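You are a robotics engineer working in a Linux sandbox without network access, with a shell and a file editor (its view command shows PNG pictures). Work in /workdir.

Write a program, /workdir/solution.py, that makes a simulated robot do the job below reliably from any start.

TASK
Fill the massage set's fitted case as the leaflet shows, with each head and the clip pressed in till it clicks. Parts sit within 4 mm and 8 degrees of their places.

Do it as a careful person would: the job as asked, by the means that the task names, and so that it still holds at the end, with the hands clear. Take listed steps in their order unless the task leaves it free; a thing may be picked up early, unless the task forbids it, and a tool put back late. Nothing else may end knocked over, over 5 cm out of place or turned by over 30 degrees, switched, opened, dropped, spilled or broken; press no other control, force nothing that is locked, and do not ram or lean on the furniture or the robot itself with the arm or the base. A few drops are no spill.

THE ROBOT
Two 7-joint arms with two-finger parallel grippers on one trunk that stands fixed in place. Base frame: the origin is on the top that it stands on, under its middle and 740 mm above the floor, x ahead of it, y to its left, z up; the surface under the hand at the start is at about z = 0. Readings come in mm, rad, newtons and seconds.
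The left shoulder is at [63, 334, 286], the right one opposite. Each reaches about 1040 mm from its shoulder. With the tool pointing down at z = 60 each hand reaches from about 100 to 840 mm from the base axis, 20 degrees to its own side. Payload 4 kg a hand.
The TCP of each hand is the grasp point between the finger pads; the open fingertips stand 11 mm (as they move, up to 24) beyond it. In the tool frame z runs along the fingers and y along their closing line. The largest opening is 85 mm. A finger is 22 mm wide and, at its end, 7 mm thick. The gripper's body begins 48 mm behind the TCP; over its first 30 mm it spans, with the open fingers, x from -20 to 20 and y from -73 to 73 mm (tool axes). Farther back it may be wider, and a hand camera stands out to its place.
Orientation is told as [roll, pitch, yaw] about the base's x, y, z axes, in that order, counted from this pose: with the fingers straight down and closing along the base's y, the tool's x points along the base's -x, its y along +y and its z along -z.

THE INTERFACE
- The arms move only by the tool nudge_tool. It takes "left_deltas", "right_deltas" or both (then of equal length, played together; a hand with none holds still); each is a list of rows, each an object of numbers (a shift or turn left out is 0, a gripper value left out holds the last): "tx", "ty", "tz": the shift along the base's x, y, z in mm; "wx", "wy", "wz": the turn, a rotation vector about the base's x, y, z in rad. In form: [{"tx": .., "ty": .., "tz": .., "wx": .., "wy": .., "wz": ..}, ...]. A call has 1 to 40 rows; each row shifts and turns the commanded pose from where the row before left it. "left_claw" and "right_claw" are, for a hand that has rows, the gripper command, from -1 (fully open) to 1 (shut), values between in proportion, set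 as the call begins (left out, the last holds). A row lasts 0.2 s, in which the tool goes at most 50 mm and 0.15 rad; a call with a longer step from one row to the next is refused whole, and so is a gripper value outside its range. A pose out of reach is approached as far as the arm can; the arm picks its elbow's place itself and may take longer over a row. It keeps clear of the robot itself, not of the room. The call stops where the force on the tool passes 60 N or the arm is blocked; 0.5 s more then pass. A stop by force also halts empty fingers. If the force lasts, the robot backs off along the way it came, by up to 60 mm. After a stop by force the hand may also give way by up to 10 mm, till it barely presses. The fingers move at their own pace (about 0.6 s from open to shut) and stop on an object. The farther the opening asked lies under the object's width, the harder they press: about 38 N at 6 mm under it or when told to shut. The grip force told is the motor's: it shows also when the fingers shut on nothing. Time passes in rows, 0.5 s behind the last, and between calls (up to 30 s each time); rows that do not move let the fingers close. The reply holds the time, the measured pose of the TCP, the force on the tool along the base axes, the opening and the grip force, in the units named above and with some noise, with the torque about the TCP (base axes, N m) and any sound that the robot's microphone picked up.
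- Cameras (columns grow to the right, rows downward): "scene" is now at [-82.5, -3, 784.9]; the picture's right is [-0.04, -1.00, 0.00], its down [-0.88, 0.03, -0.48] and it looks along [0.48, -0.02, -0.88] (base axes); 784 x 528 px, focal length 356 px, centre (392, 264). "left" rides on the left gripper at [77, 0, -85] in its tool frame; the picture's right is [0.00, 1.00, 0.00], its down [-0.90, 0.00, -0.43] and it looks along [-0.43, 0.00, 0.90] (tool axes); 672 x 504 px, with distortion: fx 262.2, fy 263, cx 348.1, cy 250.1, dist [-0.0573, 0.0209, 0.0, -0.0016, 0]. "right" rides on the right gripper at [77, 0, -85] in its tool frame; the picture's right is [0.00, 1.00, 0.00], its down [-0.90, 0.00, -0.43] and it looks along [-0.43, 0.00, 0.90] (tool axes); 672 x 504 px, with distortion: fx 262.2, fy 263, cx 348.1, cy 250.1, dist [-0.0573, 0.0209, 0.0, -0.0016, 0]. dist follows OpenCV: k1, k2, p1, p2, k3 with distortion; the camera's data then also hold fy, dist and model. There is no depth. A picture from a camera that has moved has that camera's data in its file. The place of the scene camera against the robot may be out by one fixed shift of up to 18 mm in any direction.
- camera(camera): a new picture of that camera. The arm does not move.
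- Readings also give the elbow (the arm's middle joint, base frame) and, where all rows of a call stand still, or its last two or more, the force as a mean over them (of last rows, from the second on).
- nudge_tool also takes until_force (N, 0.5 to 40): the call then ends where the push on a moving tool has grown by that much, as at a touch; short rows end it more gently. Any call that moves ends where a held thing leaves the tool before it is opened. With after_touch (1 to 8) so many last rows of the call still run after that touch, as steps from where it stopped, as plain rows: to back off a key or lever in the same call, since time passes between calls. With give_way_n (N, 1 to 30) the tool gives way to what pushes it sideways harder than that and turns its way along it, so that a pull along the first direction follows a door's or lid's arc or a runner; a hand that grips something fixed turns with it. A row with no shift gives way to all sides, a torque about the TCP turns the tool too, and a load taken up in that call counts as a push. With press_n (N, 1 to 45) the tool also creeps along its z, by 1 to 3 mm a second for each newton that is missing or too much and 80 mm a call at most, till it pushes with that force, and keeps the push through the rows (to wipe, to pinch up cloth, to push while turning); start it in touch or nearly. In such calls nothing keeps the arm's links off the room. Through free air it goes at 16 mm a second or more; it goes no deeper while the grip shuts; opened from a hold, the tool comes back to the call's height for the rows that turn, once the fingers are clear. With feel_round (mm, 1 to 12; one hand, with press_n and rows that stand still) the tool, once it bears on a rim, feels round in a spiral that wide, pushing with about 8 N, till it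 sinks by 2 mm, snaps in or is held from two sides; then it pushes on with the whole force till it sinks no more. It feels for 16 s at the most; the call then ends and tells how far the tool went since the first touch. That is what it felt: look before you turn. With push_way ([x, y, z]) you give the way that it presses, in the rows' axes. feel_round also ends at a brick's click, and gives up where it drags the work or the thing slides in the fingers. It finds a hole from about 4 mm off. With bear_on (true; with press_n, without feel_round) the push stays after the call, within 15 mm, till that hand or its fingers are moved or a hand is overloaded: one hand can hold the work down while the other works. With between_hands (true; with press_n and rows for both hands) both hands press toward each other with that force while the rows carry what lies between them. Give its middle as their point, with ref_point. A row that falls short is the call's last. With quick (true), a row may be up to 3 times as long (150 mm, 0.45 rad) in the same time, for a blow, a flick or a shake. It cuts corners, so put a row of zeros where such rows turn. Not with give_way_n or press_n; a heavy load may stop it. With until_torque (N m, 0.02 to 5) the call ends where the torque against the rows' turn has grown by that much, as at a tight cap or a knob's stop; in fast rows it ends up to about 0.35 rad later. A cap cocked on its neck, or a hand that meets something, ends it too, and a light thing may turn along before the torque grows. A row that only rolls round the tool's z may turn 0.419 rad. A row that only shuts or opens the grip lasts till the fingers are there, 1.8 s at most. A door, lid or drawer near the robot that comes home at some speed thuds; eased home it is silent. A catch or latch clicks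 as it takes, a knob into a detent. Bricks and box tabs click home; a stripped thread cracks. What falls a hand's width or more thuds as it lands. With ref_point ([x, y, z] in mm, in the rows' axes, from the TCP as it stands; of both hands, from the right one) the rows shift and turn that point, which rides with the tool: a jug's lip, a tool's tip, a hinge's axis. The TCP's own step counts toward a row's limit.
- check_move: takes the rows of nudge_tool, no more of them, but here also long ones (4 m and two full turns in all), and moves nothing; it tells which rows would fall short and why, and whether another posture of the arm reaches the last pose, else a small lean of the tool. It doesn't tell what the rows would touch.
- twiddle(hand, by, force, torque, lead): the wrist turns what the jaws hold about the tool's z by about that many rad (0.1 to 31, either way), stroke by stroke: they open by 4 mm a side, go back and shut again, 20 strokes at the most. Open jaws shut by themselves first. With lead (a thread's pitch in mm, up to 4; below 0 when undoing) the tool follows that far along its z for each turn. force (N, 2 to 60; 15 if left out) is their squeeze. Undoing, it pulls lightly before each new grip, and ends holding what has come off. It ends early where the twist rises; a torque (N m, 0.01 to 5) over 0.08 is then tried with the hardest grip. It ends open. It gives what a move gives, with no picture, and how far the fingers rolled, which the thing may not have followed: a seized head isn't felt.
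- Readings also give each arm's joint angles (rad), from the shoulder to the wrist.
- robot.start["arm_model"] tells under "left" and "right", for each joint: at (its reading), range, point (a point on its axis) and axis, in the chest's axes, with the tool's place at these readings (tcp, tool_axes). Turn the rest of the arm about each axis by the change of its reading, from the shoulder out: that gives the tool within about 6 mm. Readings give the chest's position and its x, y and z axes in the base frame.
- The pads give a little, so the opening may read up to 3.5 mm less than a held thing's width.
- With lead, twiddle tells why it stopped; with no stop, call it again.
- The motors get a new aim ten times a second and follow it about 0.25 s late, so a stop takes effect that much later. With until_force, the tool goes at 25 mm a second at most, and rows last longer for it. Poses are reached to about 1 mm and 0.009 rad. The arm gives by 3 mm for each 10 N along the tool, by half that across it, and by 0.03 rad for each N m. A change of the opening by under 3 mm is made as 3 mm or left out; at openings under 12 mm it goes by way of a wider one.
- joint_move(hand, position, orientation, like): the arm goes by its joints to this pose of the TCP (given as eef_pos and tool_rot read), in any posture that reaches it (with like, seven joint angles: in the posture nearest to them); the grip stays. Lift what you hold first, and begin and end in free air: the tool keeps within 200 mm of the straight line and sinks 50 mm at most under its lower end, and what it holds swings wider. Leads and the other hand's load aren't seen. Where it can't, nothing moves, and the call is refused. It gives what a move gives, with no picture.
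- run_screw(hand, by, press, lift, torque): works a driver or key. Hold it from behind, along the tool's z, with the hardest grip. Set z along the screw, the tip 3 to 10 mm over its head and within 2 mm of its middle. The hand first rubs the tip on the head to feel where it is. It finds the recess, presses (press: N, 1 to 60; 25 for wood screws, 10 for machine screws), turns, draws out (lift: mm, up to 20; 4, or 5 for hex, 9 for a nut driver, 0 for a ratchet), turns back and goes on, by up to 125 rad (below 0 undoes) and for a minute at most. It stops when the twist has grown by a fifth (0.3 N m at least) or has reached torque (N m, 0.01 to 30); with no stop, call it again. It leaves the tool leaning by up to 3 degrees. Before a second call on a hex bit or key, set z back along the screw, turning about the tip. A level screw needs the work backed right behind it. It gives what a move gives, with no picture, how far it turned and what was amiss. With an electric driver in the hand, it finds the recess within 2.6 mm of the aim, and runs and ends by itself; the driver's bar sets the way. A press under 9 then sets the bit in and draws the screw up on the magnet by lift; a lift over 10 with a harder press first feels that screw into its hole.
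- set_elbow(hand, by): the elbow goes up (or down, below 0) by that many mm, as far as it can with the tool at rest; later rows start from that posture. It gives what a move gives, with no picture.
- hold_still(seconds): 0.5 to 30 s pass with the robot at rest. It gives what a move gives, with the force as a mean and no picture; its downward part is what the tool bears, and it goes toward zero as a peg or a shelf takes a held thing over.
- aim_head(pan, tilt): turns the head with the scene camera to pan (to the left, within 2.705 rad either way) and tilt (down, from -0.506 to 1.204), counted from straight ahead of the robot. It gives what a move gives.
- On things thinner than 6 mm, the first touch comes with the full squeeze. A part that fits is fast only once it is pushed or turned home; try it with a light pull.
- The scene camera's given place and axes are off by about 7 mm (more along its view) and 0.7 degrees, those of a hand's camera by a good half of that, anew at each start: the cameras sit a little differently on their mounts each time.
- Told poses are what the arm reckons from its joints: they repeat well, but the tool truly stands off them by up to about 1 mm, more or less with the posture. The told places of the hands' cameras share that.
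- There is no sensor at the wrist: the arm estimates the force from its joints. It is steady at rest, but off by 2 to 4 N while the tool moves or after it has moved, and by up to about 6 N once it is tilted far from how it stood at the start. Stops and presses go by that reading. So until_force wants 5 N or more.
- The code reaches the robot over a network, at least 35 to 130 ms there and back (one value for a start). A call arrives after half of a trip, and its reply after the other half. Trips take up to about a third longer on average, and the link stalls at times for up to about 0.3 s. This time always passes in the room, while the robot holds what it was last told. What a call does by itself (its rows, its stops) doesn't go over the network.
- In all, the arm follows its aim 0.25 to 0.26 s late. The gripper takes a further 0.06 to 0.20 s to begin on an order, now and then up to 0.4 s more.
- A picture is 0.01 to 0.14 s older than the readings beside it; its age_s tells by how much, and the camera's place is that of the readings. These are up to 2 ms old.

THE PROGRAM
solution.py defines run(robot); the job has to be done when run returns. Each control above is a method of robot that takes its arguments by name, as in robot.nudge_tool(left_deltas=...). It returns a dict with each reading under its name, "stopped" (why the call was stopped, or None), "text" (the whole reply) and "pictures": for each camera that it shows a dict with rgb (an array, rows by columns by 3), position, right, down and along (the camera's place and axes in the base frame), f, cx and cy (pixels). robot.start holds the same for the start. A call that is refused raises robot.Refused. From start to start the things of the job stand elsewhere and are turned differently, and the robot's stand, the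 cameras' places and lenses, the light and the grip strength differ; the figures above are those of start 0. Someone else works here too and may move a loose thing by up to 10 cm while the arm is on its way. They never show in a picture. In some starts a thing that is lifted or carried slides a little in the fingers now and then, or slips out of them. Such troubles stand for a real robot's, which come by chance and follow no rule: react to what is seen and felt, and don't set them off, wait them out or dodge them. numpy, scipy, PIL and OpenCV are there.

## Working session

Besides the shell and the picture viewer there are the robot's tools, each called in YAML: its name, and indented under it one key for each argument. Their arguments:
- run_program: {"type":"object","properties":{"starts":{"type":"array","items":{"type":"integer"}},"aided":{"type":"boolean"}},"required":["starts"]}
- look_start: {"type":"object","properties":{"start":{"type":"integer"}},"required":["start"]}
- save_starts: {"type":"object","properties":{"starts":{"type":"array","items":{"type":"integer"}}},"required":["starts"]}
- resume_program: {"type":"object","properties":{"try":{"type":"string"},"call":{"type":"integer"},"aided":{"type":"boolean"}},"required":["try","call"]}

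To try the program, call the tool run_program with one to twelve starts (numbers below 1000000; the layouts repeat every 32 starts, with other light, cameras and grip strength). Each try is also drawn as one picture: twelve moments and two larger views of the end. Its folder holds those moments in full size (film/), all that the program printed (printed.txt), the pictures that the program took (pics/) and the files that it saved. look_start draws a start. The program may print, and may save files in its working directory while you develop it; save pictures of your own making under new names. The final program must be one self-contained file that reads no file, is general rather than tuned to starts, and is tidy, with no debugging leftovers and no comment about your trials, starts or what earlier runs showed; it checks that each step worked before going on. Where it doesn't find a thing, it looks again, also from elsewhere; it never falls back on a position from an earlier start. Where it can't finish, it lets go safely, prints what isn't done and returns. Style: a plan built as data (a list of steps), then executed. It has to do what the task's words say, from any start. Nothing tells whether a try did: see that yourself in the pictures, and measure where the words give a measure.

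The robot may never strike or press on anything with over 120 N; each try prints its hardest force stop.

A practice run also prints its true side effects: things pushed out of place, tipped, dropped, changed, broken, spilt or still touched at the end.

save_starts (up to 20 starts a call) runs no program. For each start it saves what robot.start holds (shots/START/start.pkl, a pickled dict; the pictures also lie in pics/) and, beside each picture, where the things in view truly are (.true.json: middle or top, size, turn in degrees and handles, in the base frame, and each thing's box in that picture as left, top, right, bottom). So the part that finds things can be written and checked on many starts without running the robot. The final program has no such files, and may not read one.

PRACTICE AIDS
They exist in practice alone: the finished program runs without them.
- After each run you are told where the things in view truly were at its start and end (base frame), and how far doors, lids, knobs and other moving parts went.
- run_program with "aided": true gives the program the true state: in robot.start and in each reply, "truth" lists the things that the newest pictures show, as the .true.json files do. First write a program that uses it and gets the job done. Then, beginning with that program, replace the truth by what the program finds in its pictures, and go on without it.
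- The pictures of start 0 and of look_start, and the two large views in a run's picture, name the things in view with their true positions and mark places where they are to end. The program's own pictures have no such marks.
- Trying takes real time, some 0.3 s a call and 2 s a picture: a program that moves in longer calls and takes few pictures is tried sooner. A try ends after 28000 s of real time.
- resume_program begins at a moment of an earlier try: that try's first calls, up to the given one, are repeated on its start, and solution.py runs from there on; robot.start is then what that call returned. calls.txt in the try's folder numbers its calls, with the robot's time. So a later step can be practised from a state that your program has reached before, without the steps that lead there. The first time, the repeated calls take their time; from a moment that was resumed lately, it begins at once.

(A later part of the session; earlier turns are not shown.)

run_program:
  starts: [3,4,5,6,7,8]
  aided: true

```text
start 3: the program ran to its end; ended at 994 s after 501 calls; force stops 0; side effects: none; picture: runs/016_start3/film.png
truly, at the start (base frame, mm): fitted case middle [382.0, 188.0, 15.0], turned -95.0 degrees; display massage gun middle [239.0, 510.0, 24.0], turned 30.0 degrees; battery pack middle [487.0, 612.0, 18.0], turned -55.0 degrees; charger middle [103.0, -249.0, 32.0], turned 73.0 degrees; oil bottle middle [308.0, -198.0, 38.0], turned -51.0 degrees; ball head middle [299.0, -77.0, 16.0], turned 140.0 degrees; flat head middle [212.0, 173.0, 15.0], turned 83.0 degrees; bullet head middle [205.0, -239.0, 12.0], turned 20.0 degrees; fork head middle [475.0, -158.0, 10.0], turned -114.0 degrees; cushion head middle [577.0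, -177.0, 18.0], turned -7.0 degrees; wedge head middle [612.0, -255.0, 11.0], turned 151.0 degrees; dome head middle [324.0, -269.0, 14.0], turned -160.0 degrees; holding clip middle [425.0, 435.0, 10.0], turned -6.0 degrees; leaflet middle [640.0, 173.0, 133.0], turned -92.0 degrees; bulb cage middle [365.0, -375.0, 38.0], turned -90.0 degrees; pink shade middle [265.0, -375.0, 9.0], turned -90.0 degrees
truly, at the end (base frame, mm): fitted case middle [381.0, 188.0, 15.0], turned -95.0 degrees; display massage gun middle [360.0, 271.0, 36.0], turned -95.0 degrees; battery pack middle [328.0, 150.0, 30.0], turned -95.0 degrees; charger middle [291.0, 71.0, 44.0], turned -95.0 degrees; oil bottle middle [364.0, 63.0, 50.0], turned -50.0 degrees; ball head middle [476.0, 333.0, 45.0], turned -94.0 degrees; flat head middle [471.0, 282.0, 38.0], turned 169.0 degrees; bullet head middle [467.0, 231.0, 46.0], turned 175.0 degrees; fork head middle [463.0, 180.0, 45.0], turned 85.0 degrees; cushion head middle [458.0, 130.0, 41.0], turned 175.0 degrees; wedge head middle [454.0, 79.0, 45.0], turned 85.0 degrees; dome head middle [450.0, 28.0, 37.0], turned 86.0 degrees; holding clip middle [346.0, 303.0, 39.0], turned 85.0 degrees; leaflet middle [640.0, 173.0, 133.0], turned -92.0 degrees; bulb cage middle [365.0, -375.0, 38.0], turned -90.0 degrees; bulb cage middle [365.0, -465.0, 38.0], turned -90.0 degrees
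The case is filled.
calls 501 clock 992.8 real 1177 cpu 167

start 4: the simulator could not run this start; take another

start 5: the program ran to its end; ended at 990 s after 518 calls; force stops 0; side effects: none; picture: runs/016_start5/film.png
truly, at the start (base frame, mm): fitted case middle [384.0, 136.0, 15.0], turned -90.0 degrees; display massage gun middle [76.0, 175.0, 24.0], turned -101.0 degrees; battery pack middle [343.0, 596.0, 18.0], turned -143.0 degrees; charger middle [327.0, -100.0, 32.0], turned 126.0 degrees; oil bottle middle [595.0, -309.0, 38.0], turned -68.0 degrees; ball head middle [539.0, -175.0, 16.0], turned -158.0 degrees; flat head middle [454.0, -233.0, 15.0], turned 43.0 degrees; bullet head middle [98.0, -51.0, 12.0], turned -111.0 degrees; fork head middle [343.0, -196.0, 10.0], turned 53.0 degrees; cushion head middle [472.0, -320.0, 18.0], turned -105.0 degrees; wedge head middle [336.0, -307.0, 11.0], turned -92.0 degrees; dome head middle [208.0, -171.0, 14.0], turned -107.0 degrees; holding clip middle [475.0, 455.0, 10.0], turned 111.0 degrees; leaflet middle [631.0, 94.0, 133.0], turned -86.0 degrees; bulb cage middle [365.0, -425.0, 38.0], turned -90.0 degrees; bulb cage middle [365.0, -515.0, 38.0], turned -90.0 degrees
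truly, at the end (base frame, mm): fitted case middle [384.0, 136.0, 15.0], turned -90.0 degrees; display massage gun middle [356.0, 214.0, 36.0], turned -89.0 degrees; battery pack middle [334.0, 94.0, 30.0], turned 90.0 degrees; charger middle [308.0, 9.0, 44.0], turned 90.0 degrees; oil bottle middle [380.0, 11.0, 50.0], turned -57.0 degrees; ball head middle [466.0, 289.0, 45.0], turned -179.0 degrees; flat head middle [466.0, 238.0, 38.0], turned 150.0 degrees; bullet head middle [466.0, 187.0, 46.0], turned -137.0 degrees; fork head middle [466.0, 136.0, 45.0], turned 90.0 degrees; cushion head middle [467.0, 85.0, 41.0], turned -180.0 degrees; wedge head middle [467.0, 34.0, 45.0], turned 90.0 degrees; dome head middle [467.0, -17.0, 38.0], turned 179.0 degrees; holding clip middle [339.0, 247.0, 39.0], turned 90.0 degrees; leaflet middle [631.0, 94.0, 133.0], turned -86.0 degrees
The case is filled.
calls 518 clock 988.8 real 1185 cpu 158

start 6: the program ran to its end; ended at 953 s after 466 calls; force stops 0; side effects: none; picture: runs/016_start6/film.png
truly, at the start (base frame, mm): fitted case middle [350.0, 237.0, 15.0], turned -87.0 degrees; display massage gun middle [189.0, 611.0, 24.0], turned 127.0 degrees; battery pack middle [517.0, 533.0, 18.0], turned -92.0 degrees; charger middle [475.0, -145.0, 32.0], turned -139.0 degrees; oil bottle middle [316.0, -244.0, 38.0], turned -123.0 degrees; ball head middle [139.0, -102.0, 16.0], turned -175.0 degrees; flat head middle [369.0, -117.0, 15.0], turned 162.0 degrees; bullet head middle [260.0, -129.0, 12.0], turned 140.0 degrees; fork head middle [436.0, -27.0, 10.0], turned 144.0 degrees; cushion head middle [547.0, -223.0, 18.0], turned 111.0 degrees; wedge head middle [300.0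, -32.0, 11.0], turned 41.0 degrees; dome head middle [241.0, -219.0, 14.0], turned -24.0 degrees; holding clip middle [100.0, 223.0, 10.0], turned -89.0 degrees; leaflet middle [586.0, 220.0, 133.0], turned -90.0 degrees; bulb cage middle [315.0, -325.0, 38.0], turned -90.0 degrees; bulb cage middle [315.0, -415.0, 38.0], turned -90.0 degrees
truly, at the end (base frame, mm): fitted case middle [350.0, 237.0, 15.0], turned -87.0 degrees; display massage gun middle [318.0, 313.0, 38.0], turned -87.0 degrees; battery pack middle [302.0, 194.0, 30.0], turned -87.0 degrees; charger middle [278.0, 108.0, 44.0], turned -87.0 degrees; oil bottle middle [350.0, 112.0, 50.0], turned -95.0 degrees; ball head middle [425.0, 394.0, 45.0], turned -131.0 degrees; flat head middle [427.0, 343.0, 38.0], turned 176.0 degrees; bullet head middle [429.0, 292.0, 46.0], turned -179.0 degrees; fork head middle [432.0, 241.0, 45.0], turned 93.0 degrees; cushion head middle [434.0, 190.0, 41.0], turned -178.0 degrees; wedge head middle [436.0, 139.0, 45.0], turned 93.0 degrees; dome head middle [439.0, 88.0, 37.0], turned -174.0 degrees; holding clip middle [300.0, 347.0, 39.0], turned 92.0 degrees; leaflet middle [586.0, 220.0, 133.0], turned -90.0 degrees; bulb cage middle [415.0, -470.0, 38.0], turned -90.0 degrees; bulb cage middle [315.0, -415.0, 38.0], turned -90.0 degrees
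The case is filled.
calls 466 clock 951.6 real 1167 cpu 175

start 7: the program ran to its end; ended at 994 s after 500 calls; force stops 0; side effects: none; picture: runs/016_start7/film.png
truly, at the start (base frame, mm): fitted case middle [370.0, -130.0, 15.0], turned -90.0 degrees; display massage gun middle [276.0, 187.0, 24.0], turned 86.0 degrees; battery pack middle [190.0, -90.0, 18.0], turned -4.0 degrees; charger middle [110.0, -570.0, 32.0], turned 168.0 degrees; oil bottle middle [444.0, -375.0, 38.0], turned -3.0 degrees; ball head middle [165.0, -242.0, 16.0], turned -152.0 degrees; flat head middle [448.0, -562.0, 15.0], turned -58.0 degrees; bullet head middle [225.0, -373.0, 12.0], turned 118.0 degrees; fork head middle [347.0, -523.0, 10.0], turned 151.0 degrees; cushion head middle [378.0, -413.0, 18.0], turned -45.0 degrees; wedge head middle [257.0, -552.0, 11.0], turned -1.0 degrees; dome head middle [189.0, -488.0, 14.0], turned -66.0 degrees; holding clip middle [484.0, 184.0, 10.0], turned -127.0 degrees; leaflet middle [631.0, -146.0, 133.0], turned -87.0 degrees; bulb cage middle [365.0, -675.0, 38.0], turned -90.0 degrees; bulb cage middle [365.0, -765.0, 38.0], turned -90.0 degrees
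truly, at the end (base frame, mm): fitted case middle [369.0, -130.0, 15.0], turned -90.0 degrees; display massage gun middle [341.0, -51.0, 36.0], turned -90.0 degrees; battery pack middle [319.0, -172.0, 30.0], turned 91.0 degrees; charger middle [290.0, -256.0, 44.0], turned -90.0 degrees; oil bottle middle [365.0, -255.0, 50.0], turned 9.0 degrees; ball head middle [453.0, 23.0, 46.0], turned -134.0 degrees; flat head middle [452.0, -29.0, 38.0], turned 136.0 degrees; bullet head middle [452.0, -80.0, 46.0], turned 178.0 degrees; fork head middle [451.0, -130.0, 45.0], turned 90.0 degrees; cushion head middle [451.0, -181.0, 41.0], turned 180.0 degrees; wedge head middle [451.0, -232.0, 45.0], turned 89.0 degrees; dome head middle [451.0, -283.0, 38.0], turned 170.0 degrees; holding clip middle [325.0, -18.0, 39.0], turned 90.0 degrees; leaflet middle [631.0, -146.0, 133.0], turned -87.0 degrees; bulb cage middle [365.0, -675.0, 38.0], turned -90.0 degrees
The case is filled.
calls 500 clock 993.3 real 1176 cpu 168

start 8: the program ran to its end; ended at 1584 s after 790 calls; force stops 0; side effects: none; picture: runs/016_start8/film.png
truly, at the start (base frame, mm): fitted case middle [324.0, 207.0, 15.0], turned -91.0 degrees; display massage gun middle [72.0, 481.0, 24.0], turned 177.0 degrees; battery pack middle [426.0, 593.0, 18.0], turned 26.0 degrees; charger middle [115.0, -4.0, 32.0], turned 108.0 degrees; oil bottle middle [234.0, -140.0, 38.0], turned 117.0 degrees; ball head middle [69.0, -227.0, 16.0], turned 84.0 degrees; flat head middle [351.0, -149.0, 15.0], turned 15.0 degrees; bullet head middle [423.0, -150.0, 12.0], turned 63.0 degrees; fork head middle [596.0, 36.0, 10.0], turned -62.0 degrees; cushion head middle [514.0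, -150.0, 18.0], turned -135.0 degrees; wedge head middle [356.0, -236.0, 11.0], turned -93.0 degrees; dome head middle [503.0, 26.0, 14.0], turned -77.0 degrees; holding clip middle [73.0, 205.0, 10.0], turned 27.0 degrees; leaflet middle [574.0, 304.0, 133.0], turned -85.0 degrees; bulb cage middle [315.0, -325.0, 38.0], turned -90.0 degrees; pink shade middle [215.0, -325.0, 9.0], turned -90.0 degrees
truly, at the end (base frame, mm): fitted case middle [324.0, 207.0, 15.0], turned -91.0 degrees; display massage gun middle [298.0, 285.0, 36.0], turned -90.0 degrees; battery pack middle [273.0, 167.0, 30.0], turned -91.0 degrees; charger middle [243.0, 82.0, 44.0], turned 89.0 degrees; oil bottle middle [316.0, 81.0, 50.0], turned 172.0 degrees; ball head middle [409.0, 358.0, 45.0], turned 140.0 degrees; flat head middle [408.0, 307.0, 38.0], turned 178.0 degrees; bullet head middle [407.0, 255.0, 46.0], turned 178.0 degrees; fork head middle [406.0, 205.0, 45.0], turned 90.0 degrees; cushion head middle [405.0, 154.0, 41.0], turned -2.0 degrees; wedge head middle [404.0, 103.0, 45.0], turned 89.0 degrees; dome head middle [403.0, 52.0, 40.0], turned 177.0 degrees; holding clip middle [281.0, 320.0, 39.0], turned 89.0 degrees; leaflet middle [574.0, 304.0, 133.0], turned -85.0 degrees; bulb cage middle [315.0, -325.0, 38.0], turned -90.0 degrees; pink shade middle [215.0, -325.0, 9.0], turned -90.0 degrees
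The case is filled.
calls 790 clock 1582.8 real 1469 cpu 191
```

```bash
cd /workdir; python brief.py 016; grep -h FINAL runs/016*/dbg.txt
```

```text
016_start3 stock []
   clip[72: L0 touch <the clip is not where it was> FIND[81 found [-0.3  0.6  1.2] tilt90 z0.0 L1 x R1 b13.0 p18 snap p24
   dome[352: L9 x R0 b28.9 round[-2.4,-4.6,-10.4] p18 p24 p30 <the dome does not click> R1 b27.1 round[-0.6,1.4,-11.4] snap p18
   FINAL OK worst 1.6 unseen 0
   calls 501 clock 992.8 real 1177 cpu 167
016_start5 stock []
   clip[71: L0 x R0 b27.6 round[-0.1,-0.2,-12.8] p18 p24 snap p30
   ball[116: R0 x L0 b28.5 round[-4.8,-2.6,-10.2] p18 p24 p30 <the ball does not click> L1 b27.9 round[-1.0,0.2,-10.9] snap p18
   bullet[209: L15 <the bullet is not where it was> FIND[218 found [-0.2 -1.4  0.7] tilt90 z-5.0 L1 x R1 b28.6 round[-0.3,-0.9,-10.2] snap p18
   FINAL OK worst 2.8 unseen 0
   calls 518 clock 988.8 real 1185 cpu 158
016_start6 stock []
   gun[35: L15 L15 slip? [-0.4 -0.2 -0.3 -0.1 1.5 0.7] err [0.2 2.1 0.6] tilt 2/0 b14.5 Lt h0.3 Rt h-0.4
   flat[143: R0 x slip? [ 8.3  0.1  6.9 -1.9 -61.1 -0.9] err [ 0.2 -0.3 -0.9] tilt 100/99 x <there is no free way for the right arm> x L1 b17.9 snap p18
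   bottle[425: L0 <the bottle has moved> L0 L0 L0 b26.7 round[-2.9,1.5,0.1] Lt h-0.4 <The case is filled.>
   FINAL OK worst 2.9 unseen 0
   calls 466 clock 951.6 real 1167 cpu 175
016_start7 stock []
   clip[71: R0 x L1 b13.7 p18 snap p24
   ball[112: L15 x R0 b27.6 round[0.1,0.6,-10.5] p18 p24 snap p30
   fork[234: R0 x L1 slip? [ 0. 0. -0. -0. -0. 0.] err [-0.  0.2 1.7] tilt 0/0 b28.1 round[-0.2,0.2,-5.4] snap p18
   dome[351: R15 R15 touch L15 x R0 b18.1 snap p18
   FINAL OK worst 2.2 unseen 0
   calls 500 clock 993.3 real 1176 cpu 168
016_start8 stock []
   gun[37: L30 L30 touch R0 R0 b24.3 round[-0.3,-1.9,-10.8] Lt h-0.3 Rt h0.0
   clip[93: R0 R0 touch L0 x R1 b12.7 p18 p24 p30 <the clip does not click> R1 b13.1 p18 p24 p30 <the clip does not click> R2 touch R0 R0 b13.2 p18 p24 p30 <the clip does not click> R1 b13.8 p18 p24 p30 <the clip does not click> R2 touch R0 R0 b13.4 p18 p24 p30 <the clip does not click> R1 b13.4 p18 p24 p30 <the clip does not click> R2 touch R0 R0 b13.4 p18 p24 p30 <the clip does not click> R1 b13.6 p18 p24 p30 <the clip does not click> R2 touch R0 R0 b13.3 p18 p24 snap p30
   ball[360: R30 <the ball is not where it was> FIND[370 found [-0.2  0.1  0.3] tilt78 z-9.0 R30 x L1 b27.5 round[-0.4,-0.5,-10.6] snap p18
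   fork[492: L15 L15 touch R0 x L1 b18.2 snap p18
   cushion[547: R0 <the cushion is not where it was> FIND[554 found [1.3 0.8 1.3] tilt90 z-2.0 R6 x L0 slip? [ 0.3 1.1 -0.2 -0.4 -0.4 -0. ] err [-1.2 0.6 0.8] tilt 1/0 b28.5 round[-0.7,0.5,-10.6] snap p18
   bottle[751: L0 L0 <the bottle has moved> L0 L0 slip? [-0.7 0.2 -0. -0.3 -0.1 0. ] err [ 1.1 2. -0.1] tilt 0/0 b12.2 Rt h-0.2 <The case is filled.>
   FINAL OK worst 2.6 unseen 0
   calls 790 clock 1582.8 real 1469 cpu 191
FINAL OK gun 1.2/0/0 clip 0.6/0/0 ball 0.3/0/0 flat 0.7/0/0 bullet 0.7/1/0 fork 0.9/0/0 cushion 0.2/0/0 wedge 0.3/0/0 dome 0.9/0/0 battery 1.6/0/0 charger 1.6/0/0 bottle 1.5/0/0
FINAL OK gun 1.7/0/1 clip 1.1/0/0 ball 0.0/1/0 flat 0.0/1/0 bullet 0.0/0/0 fork 0.0/0/0 cushion 1.0/0/0 wedge 1.0/1/0 dome 1.1/1/0 battery 1.5/0/0 charger 2.8/0/0 bottle 1.1/0/0
FINAL OK gun 2.9/2/0 clip 0.9/0/1 ball 1.1/0/0 flat 0.5/1/0 bullet 0.3/1/0 fork 0.3/0/0 cushion 0.7/0/0 wedge 1.3/0/0 dome 1.1/1/0 battery 1.4/0/0 charger 0.7/0/0 bottle 1.6/0/0
FINAL OK gun 0.7/0/0 clip 1.0/0/0 ball 2.2/2/0 flat 1.4/1/0 bullet 1.4/1/0 fork 0.0/0/0 cushion 0.0/0/0 wedge 0.0/0/1 dome 0.5/0/0 battery 1.5/0/1 charger 1.4/0/0 bottle 1.1/0/0
FINAL OK gun 2.3/0/1 clip 0.1/0/0 ball 0.6/0/0 flat 0.6/1/0 bullet 1.6/2/0 fork 0.6/1/1 cushion 0.6/0/0 wedge 0.6/0/0 dome 2.6/0/0 battery 1.4/0/0 charger 1.6/0/0 bottle 1.5/0/0
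```

```bash
cd /workdir && awk '/===== bottle/,0' runs/016_start6/dbg.txt | cut -c1-250;  awk '/===== bottle/,0' runs/016_start8/dbg.txt | head -9| cut -c1-250; awk '/===== clip/,/===== ball/' runs/016_start8/dbg.txt | grep feel | sed -n '2,9p;$p' | cut -c1-200;  for s in 3 5 7; do awk '/===== clip/,/===== ball/' runs/016_start$s/dbg.txt | grep "feel\|snap" | cut -c1-200; done
```

```text
[425 868s] ===== bottle
[425 868s] stroke left bottle at [ 315. -245.   48.] lean 0 w 32 cost 0.8
[426 870s] park right
[429 879s]  refit (0.80 n69 2.2/1.8) [-0.1  1.  -0.1]
[432 884s]  refit (0.61 n82 1.9/10.5) [ 0.2 -0.9 -0.1]
bottle: the bottle has moved
[434 888s] stroke left bottle at [ 316. -245.   48.] lean 0 w 32 cost 0.4
[436 890s]  refit (0.89 n76 1.5/6.3) [ 0.1  0.7 -0.1]
[436 890s] stroke left bottle at [ 316. -243.   48.] lean 0 w 32 cost 0.4
[438 892s]  refit (0.82 n70 0.2/5.5) [ 0.1  0.9 -0.1]
[441 897s]  refit (0.61 n81 2.1/0.2) [ 0.5 -1.2 -0.1]
[444 903s] stroke left bottle at [350. 112.  60.] lean 0 w 32 cost 0.3
[446 907s]  load 1 (0.50 n39 0.0/0.0) (0.79 n62 1.3/2.0) [ 0.1  0.5 -0.3  0.4 -2.  -0. ] err [-1.3  0.2  0.8] tilt 2/0 gap 31.2
[452 915s]  feel {'force': 10, 'step': 3} miss [-0.44  0.3  27.68] F [-1.1 -0.2  0.7] gap 31.2 True bottom 26.7
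   TEXT 453 nudge_tool ['the left tool went since the first touch: [-2.9, 1.5, 0.1]']
[457 940s] stroke left bottle at [350. 112. 111.] lean 0 w 0 cost 0.2
[461 949s]  feel {} miss [-0.19 -0.15 14.6 ] F [-0.7 -0.3  2.1] gap 0.0 True None
[463 952s]  SEAT bottle
The case is filled.
FINAL OK gun 2.9/2/0 clip 0.9/0/1 ball 1.1/0/0 flat 0.5/1/0 bullet 0.3/1/0 fork 0.3/0/0 cushion 0.7/0/0 wedge 1.3/0/0 dome 1.1/1/0 battery 1.4/0/0 charger 0.7/0/0 bottle 1.6/0/0
calls 466 clock 951.6 real 1167 cpu 175
[751 1519s] ===== bottle
[751 1519s] stroke left bottle at [ 234. -141.   48.] lean 0 w 32 cost 0.7
[752 1521s] park right
[755 1529s]  refit (0.86 n70 1.6/7.4) [ 1.1  0.9 -0.4]
[755 1529s] stroke left bottle at [ 235. -139.   48.] lean 0 w 32 cost 0.3
[757 1531s]  refit (0.84 n70 0.4/0.0) [ 0.8  1.1 -0.4]
[760 1536s]  refit (0.72 n94 0.5/18.4) [ 1.3  1.3 -0.4]
bottle: the bottle has moved
[762 1540s] stroke left bottle at [ 235. -139.   48.] lean 0 w 32 cost 0.3
[143 317s]  feel {'force': 10, 'step': 3} miss [-0.4  -0.47 13.92] F [ 1.3 -0.9  0.1] gap 20.1 True bottom 12.7
[144 319s]  feel {'force': 18, 'step': 2} miss [ 0.45  1.65 11.96] F [ 0.6 -3.3 14.6] gap 20.1 False bottom 12.4
[146 321s]  feel {} miss [-0.3  -0.47 -1.6 ] F [ 1.1 -2.  -0.9] gap 20.1 False bottom 13.8
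[147 324s]  feel {'force': 24, 'step': 2} miss [ 0.7   2.09 12.98] F [ 0.1 -3.8 16.1] gap 20.1 False bottom 12.7
[149 326s]  feel {} miss [ 0.2  -0.67 -1.4 ] F [ 0.  -1.4 -0.7] gap 20.1 False bottom 14.3
[150 329s]  feel {'force': 30, 'step': 2} miss [ 1.15  2.62 16.23] F [-0.7 -2.8 18.8] gap 20.1 False bottom 12.5
[161 353s]  feel {'force': 10, 'step': 3} miss [-0.46  0.6  13.37] F [0.4 0.1 1.8] gap 20.1 True bottom 13.1
[162 355s]  feel {'force': 18, 'step': 2} miss [ 0.38  2.52 11.76] F [-0.5 -2.  15.7] gap 20.1 False bottom 12.6
[356 733s]  feel {'force': 30, 'step': 2} miss [ 1.55  3.21 15.66] F [ 0.6 -4.  18.1] gap 20.1 False bottom 11.8
[78 161s]  feel {} miss [ 0.77 -0.12 16.27] F [-0.5  0.1  2.1] gap 28.1 True None
[123 244s]  feel {'force': 10, 'step': 3} miss [ 0.17 -1.1  14.13] F [-1.4 -0.7  1.1] gap 20.0 True bottom 13.0
[124 246s]  feel {'force': 18, 'step': 2} miss [ 1.12  1.04 11.66] F [-2.  -4.2 15. ] gap 20.0 False bottom 12.4
[126 248s]  feel {} miss [ 0.27 -0.9  -1.2 ] F [-0.4 -3.1 -0.9] gap 20.0 False bottom 14.2
   TEXT 127 nudge_tool ['heard: snap']
[127 250s]  feel {'force': 24, 'step': 2} miss [ 1.34  2.16 11.81] F [-1.9 -5.7 16.7] gap 20.0 False bottom 11.3
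[104 209s]  feel {'force': 10, 'step': 3} miss [-0.2  -0.52 27.98] F [-1.  -0.7  1.6] gap 20.0 True bottom 27.6
[106 214s]  feel {'force': 18, 'step': 2} miss [ 1.12  1.9  11.96] F [-2.1 -1.4 17.3] gap 20.0 False bottom 13.2
[109 219s]  feel {'force': 24, 'step': 2} miss [ 1.46  2.81 13.82] F [-1.5 -2.2 19.7] gap 20.0 False bottom 13.1
   TEXT 112 nudge_tool ['heard: snap']
[112 224s]  feel {'force': 30, 'step': 2} miss [ 1.6   3.11 15.74] F [-2.2 -3.7 21.9] gap 20.0 False bottom 12.1
[104 207s]  feel {'force': 10, 'step': 3} miss [-0.14 -0.13 14.63] F [ 1.   0.1 -0.1] gap 20.1 True bottom 13.7
[105 209s]  feel {'force': 18, 'step': 2} miss [ 1.16 -1.9  12.16] F [ 1.8 -1.  -0.2] gap 20.1 True bottom 13.6
   TEXT 108 nudge_tool ['heard: snap']
[108 214s]  feel {'force': 24, 'step': 2} miss [ 1.52 -2.13 13.47] F [-1.3 -1.3 -0.6] gap 20.1 True bottom 12.5
```

```bash
cd /workdir && for x in "3 dome battery" "5 ball flat" "7 ball flat"; do set -- $x; awk "/===== $2/,/===== $3/" runs/016_start$1/dbg.txt | grep "feel\|TEXT\|load 1" | head -9 | cut -c1-210; done; grep -h "first touch" runs/01[56]*/{dbg,printed}.txt 2>/dev/null | sed 's/.*first touch: //' | cut -c1-110 | sort | uniq | awk '{print}' | head -40
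```

```text
[379 748s]  load 1 (0.38 n36 0.0/0.0) (0.94 n93 1.3/0.7) [ 0.   1.1 -0.4 -0.1 -0.7  0.3] err [ 1.  -1.8  0.6] tilt 1/1 gap 29.9
[385 757s]  feel {'force': 10, 'step': 3} miss [ 0.45  0.01 29.24] F [-2.3 -2.4  0.2] gap 29.9 True bottom 28.9
   TEXT 386 nudge_tool ['the right tool went since the first touch: [-2.4, -4.6, -10.4]', 'stopped in row 2 (right hand): it sank and bears again, or is held from two sides; the commanded pose is now the measur
[387 769s]  feel {'force': 18, 'step': 2} miss [ 2.01  1.49 16.5 ] F [ 1.4 -1.5  1.1] gap 29.9 True bottom 18.2
[389 771s]  feel {} miss [ 0.3 -0.1 -2.5] F [ 2.4 -0.5  0.5] gap 29.9 False bottom 18.7
[390 774s]  feel {'force': 24, 'step': 2} miss [ 2.48  1.82 16.92] F [-0.3 -2.5  2.3] gap 29.9 True bottom 17.7
[392 776s]  feel {} miss [ 0.1 -0.2 -2.6] F [ 0.5 -1.1  1.9] gap 29.9 False bottom 18.1
[393 780s]  feel {'force': 30, 'step': 2} miss [ 2.96  2.56 17.34] F [-3.7 -7.7 27.5] gap 29.9 False bottom 14.8
[398 794s]  load 1 (0.31 n30 0.0/0.0) (0.93 n96 3.8/6.7) [-1.7 -0.7 -1.2  0.7  6.6 -0.3] err [-0.2  1.6 -1.2] tilt 7/7 gap 29.9
[141 283s]  load 1 (0.61 n27 0.0/0.0) (0.96 n45 0.7/0.4) [-0.3  0.5 -0.3 -0.1  0.4 -0.1] err [-1.2 -0.7  0.2] tilt 1/0 gap 37.6
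[147 291s]  feel {'force': 10, 'step': 3} miss [ 0.33 -0.27 28.7 ] F [-0.5 -0.2  1.5] gap 37.6 True bottom 28.5
   TEXT 148 nudge_tool ['the left tool went since the first touch: [-4.8, -2.6, -10.2]', 'stopped in row 2 (left hand): it sank and bears again, or is held from two sides; the commanded pose is now the measured
[149 304s]  feel {'force': 18, 'step': 2} miss [ 1.92 -0.38 15.65] F [1.1 0.7 1. ] gap 37.6 True bottom 17.4
[152 309s]  feel {'force': 24, 'step': 2} miss [ 2.7  -0.67 18.87] F [-0.3  1.1  3.6] gap 37.6 True bottom 17.6
[154 311s]  feel {} miss [-0.5 -0.3 -2.5] F [1.1 1.  1.5] gap 37.6 False bottom 18.1
[155 314s]  feel {'force': 30, 'step': 2} miss [ 3.27 -0.96 19.38] F [-0.4 -0.6  4.3] gap 37.6 True bottom 16.8
[161 322s]  load 1 (0.74 n20 0.0/0.0) (1.00 n36 3.4/3.9) [ 0.4  0.2 -0.1 -0.1  3.9 -0.1] err [-1.6  0.2  0.2] tilt 4/4 gap 37.6
[167 330s]  feel {'force': 10, 'step': 3} miss [ 0.41 -0.29 28.57] F [ 0.7 -0.1  2.5] gap 37.6 True bottom 27.9
[139 278s]  load 1 (0.51 n29 0.0/0.0) (0.97 n61 1.1/0.2) [ 0.4  0.9 -0.2 -0.1  0.2  0.1] err [-0.8 -1.3  0.8] tilt 0/0 gap 37.6
[145 287s]  feel {'force': 10, 'step': 3} miss [-0.04 -0.32 27.96] F [-0.2 -0.7 -0.2] gap 37.6 True bottom 27.6
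   TEXT 146 nudge_tool ['the right tool went since the first touch: [0.1, 0.6, -10.5]', 'stopped in row 2 (right hand): it sank and bears again, or is held from two sides; the commanded pose is now the measured
[147 292s]  feel {'force': 18, 'step': 2} miss [ 2.63  2.67 14.84] F [ 1.2  0.4 -0.2] gap 37.6 True bottom 16.6
[150 297s]  feel {'force': 24, 'step': 2} miss [ 3.41  3.   16.96] F [0.6 1.1 0.3] gap 37.6 True bottom 16.5
   TEXT 153 nudge_tool ['heard: snap']
[153 303s]  feel {'force': 30, 'step': 2} miss [ 3.19  2.72 16.38] F [ 0.  -1.1  2.7] gap 37.6 True bottom 12.6
[-0.1, -0.2, -12.8]', 'stopped in row 2 (right hand): it sank and bears again, or is held from two sides; the 
[-0.1, 0.1, -5.1]', 'stopped in row 2 (left hand): it sank and bears again, or is held from two sides; the com
[-0.1, 0.2, -10.2]', 'stopped in row 2 (right hand): it sank and bears again, or is held from two sides; the c
[-0.2, 0.0, -10.4]', 'stopped in row 2 (left hand): it sank and bears again, or is held from two sides; the co
[-0.2, 0.2, -5.4]', 'stopped in row 2 (left hand): it sank and bears again, or is held from two sides; the com
[-0.2, 0.3, -10.0]', 'stopped in row 2 (left hand): it sank and bears again, or is held from two sides; the co
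[-0.3, -0.6, -7.1]', 'stopped in row 2 (right hand): it sank and bears again, or is held from two sides; the c
[-0.3, -0.9, -10.2]', 'stopped in row 2 (right hand): it sank and bears again, or is held from two sides; the 
[-0.3, -1.9, -10.8]', 'stopped in row 2 (right hand): it sank and bears again, or is held from two sides; the 
[-0.3, 1.9, -10.7]', 'stopped in row 2 (left hand): it sank and bears again, or is held from two sides; the co
[-0.4, -0.1, -8.9]', 'stopped in row 2 (right hand): it sank and bears again, or is held from two sides; the c
[-0.4, -0.5, -10.6]', 'stopped in row 2 (left hand): it sank and bears again, or is held from two sides; the c
[-0.4, 0.2, -5.5]', 'stopped in row 2 (left hand): it sank and bears again, or is held from two sides; the com
[-0.5, -1.2, -15.1]', 'stopped in row 2 (right hand): it sank and bears again, or is held from two sides; the 
[-0.6, 1.4, -11.4]', 'stopped in row 2 (right hand): it sank and bears again, or is held from two sides; the c
[-0.7, 0.5, -10.6]', 'stopped in row 2 (left hand): it sank and bears again, or is held from two sides; the co
[-0.9, -0.6, -14.7]', 'stopped in row 2 (right hand): it sank and bears again, or is held from two sides; the 
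[-0.9, 2.8, -14.8]', 'stopped in row 2 (right hand): it sank and bears again, or is held from two sides; the c
[-1.0, 0.2, -10.9]', 'stopped in row 2 (left hand): it sank and bears again, or is held from two sides; the co
[-1.5, 3.2, -14.5]', 'stopped in row 2 (left hand): it sank and bears again, or is held from two sides; the co
[-1.9, 2.0, -14.8]', 'stopped in row 2 (right hand): it sank and bears again, or is held from two sides; the c
[-2.1, -0.1, -14.7]', 'stopped in row 2 (left hand): it sank and bears again, or is held from two sides; the c
[-2.4, -4.6, -10.4]', 'stopped in row 2 (right hand): it sank and bears again, or is held from two sides; the 
[-2.9, -1.7, -15.3]', 'stopped in row 2 (right hand): it sank and bears again, or is held from two sides; the 
[-2.9, 1.5, 0.1]']
[-3.3, -0.5, -0.4]']
[-3.3, -1.9, -14.9]', 'stopped in row 2 (left hand): it sank and bears again, or is held from two sides; the c
[-4.0, -2.1, -15.3]', 'stopped in row 2 (right hand): it sank and bears again, or is held from two sides; the 
[-4.8, -2.6, -10.2]', 'stopped in row 2 (left hand): it sank and bears again, or is held from two sides; the c
[0.0, -4.4, 0.2]']
[0.1, 0.0, -5.8]', 'stopped in row 2 (left hand): it sank and bears again, or is held from two sides; the comm
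[0.1, 0.6, -10.5]', 'stopped in row 2 (right hand): it sank and bears again, or is held from two sides; the co
[0.2, 0.8, -10.5]', 'stopped in row 2 (left hand): it sank and bears again, or is held from two sides; the com
[0.9, 0.2, -9.9]', 'stopped in row 2 (right hand): it sank and bears again, or is held from two sides; the com
[1.5, -2.1, -15.5]', 'stopped in row 2 (right hand): it sank and bears again, or is held from two sides; the c
```

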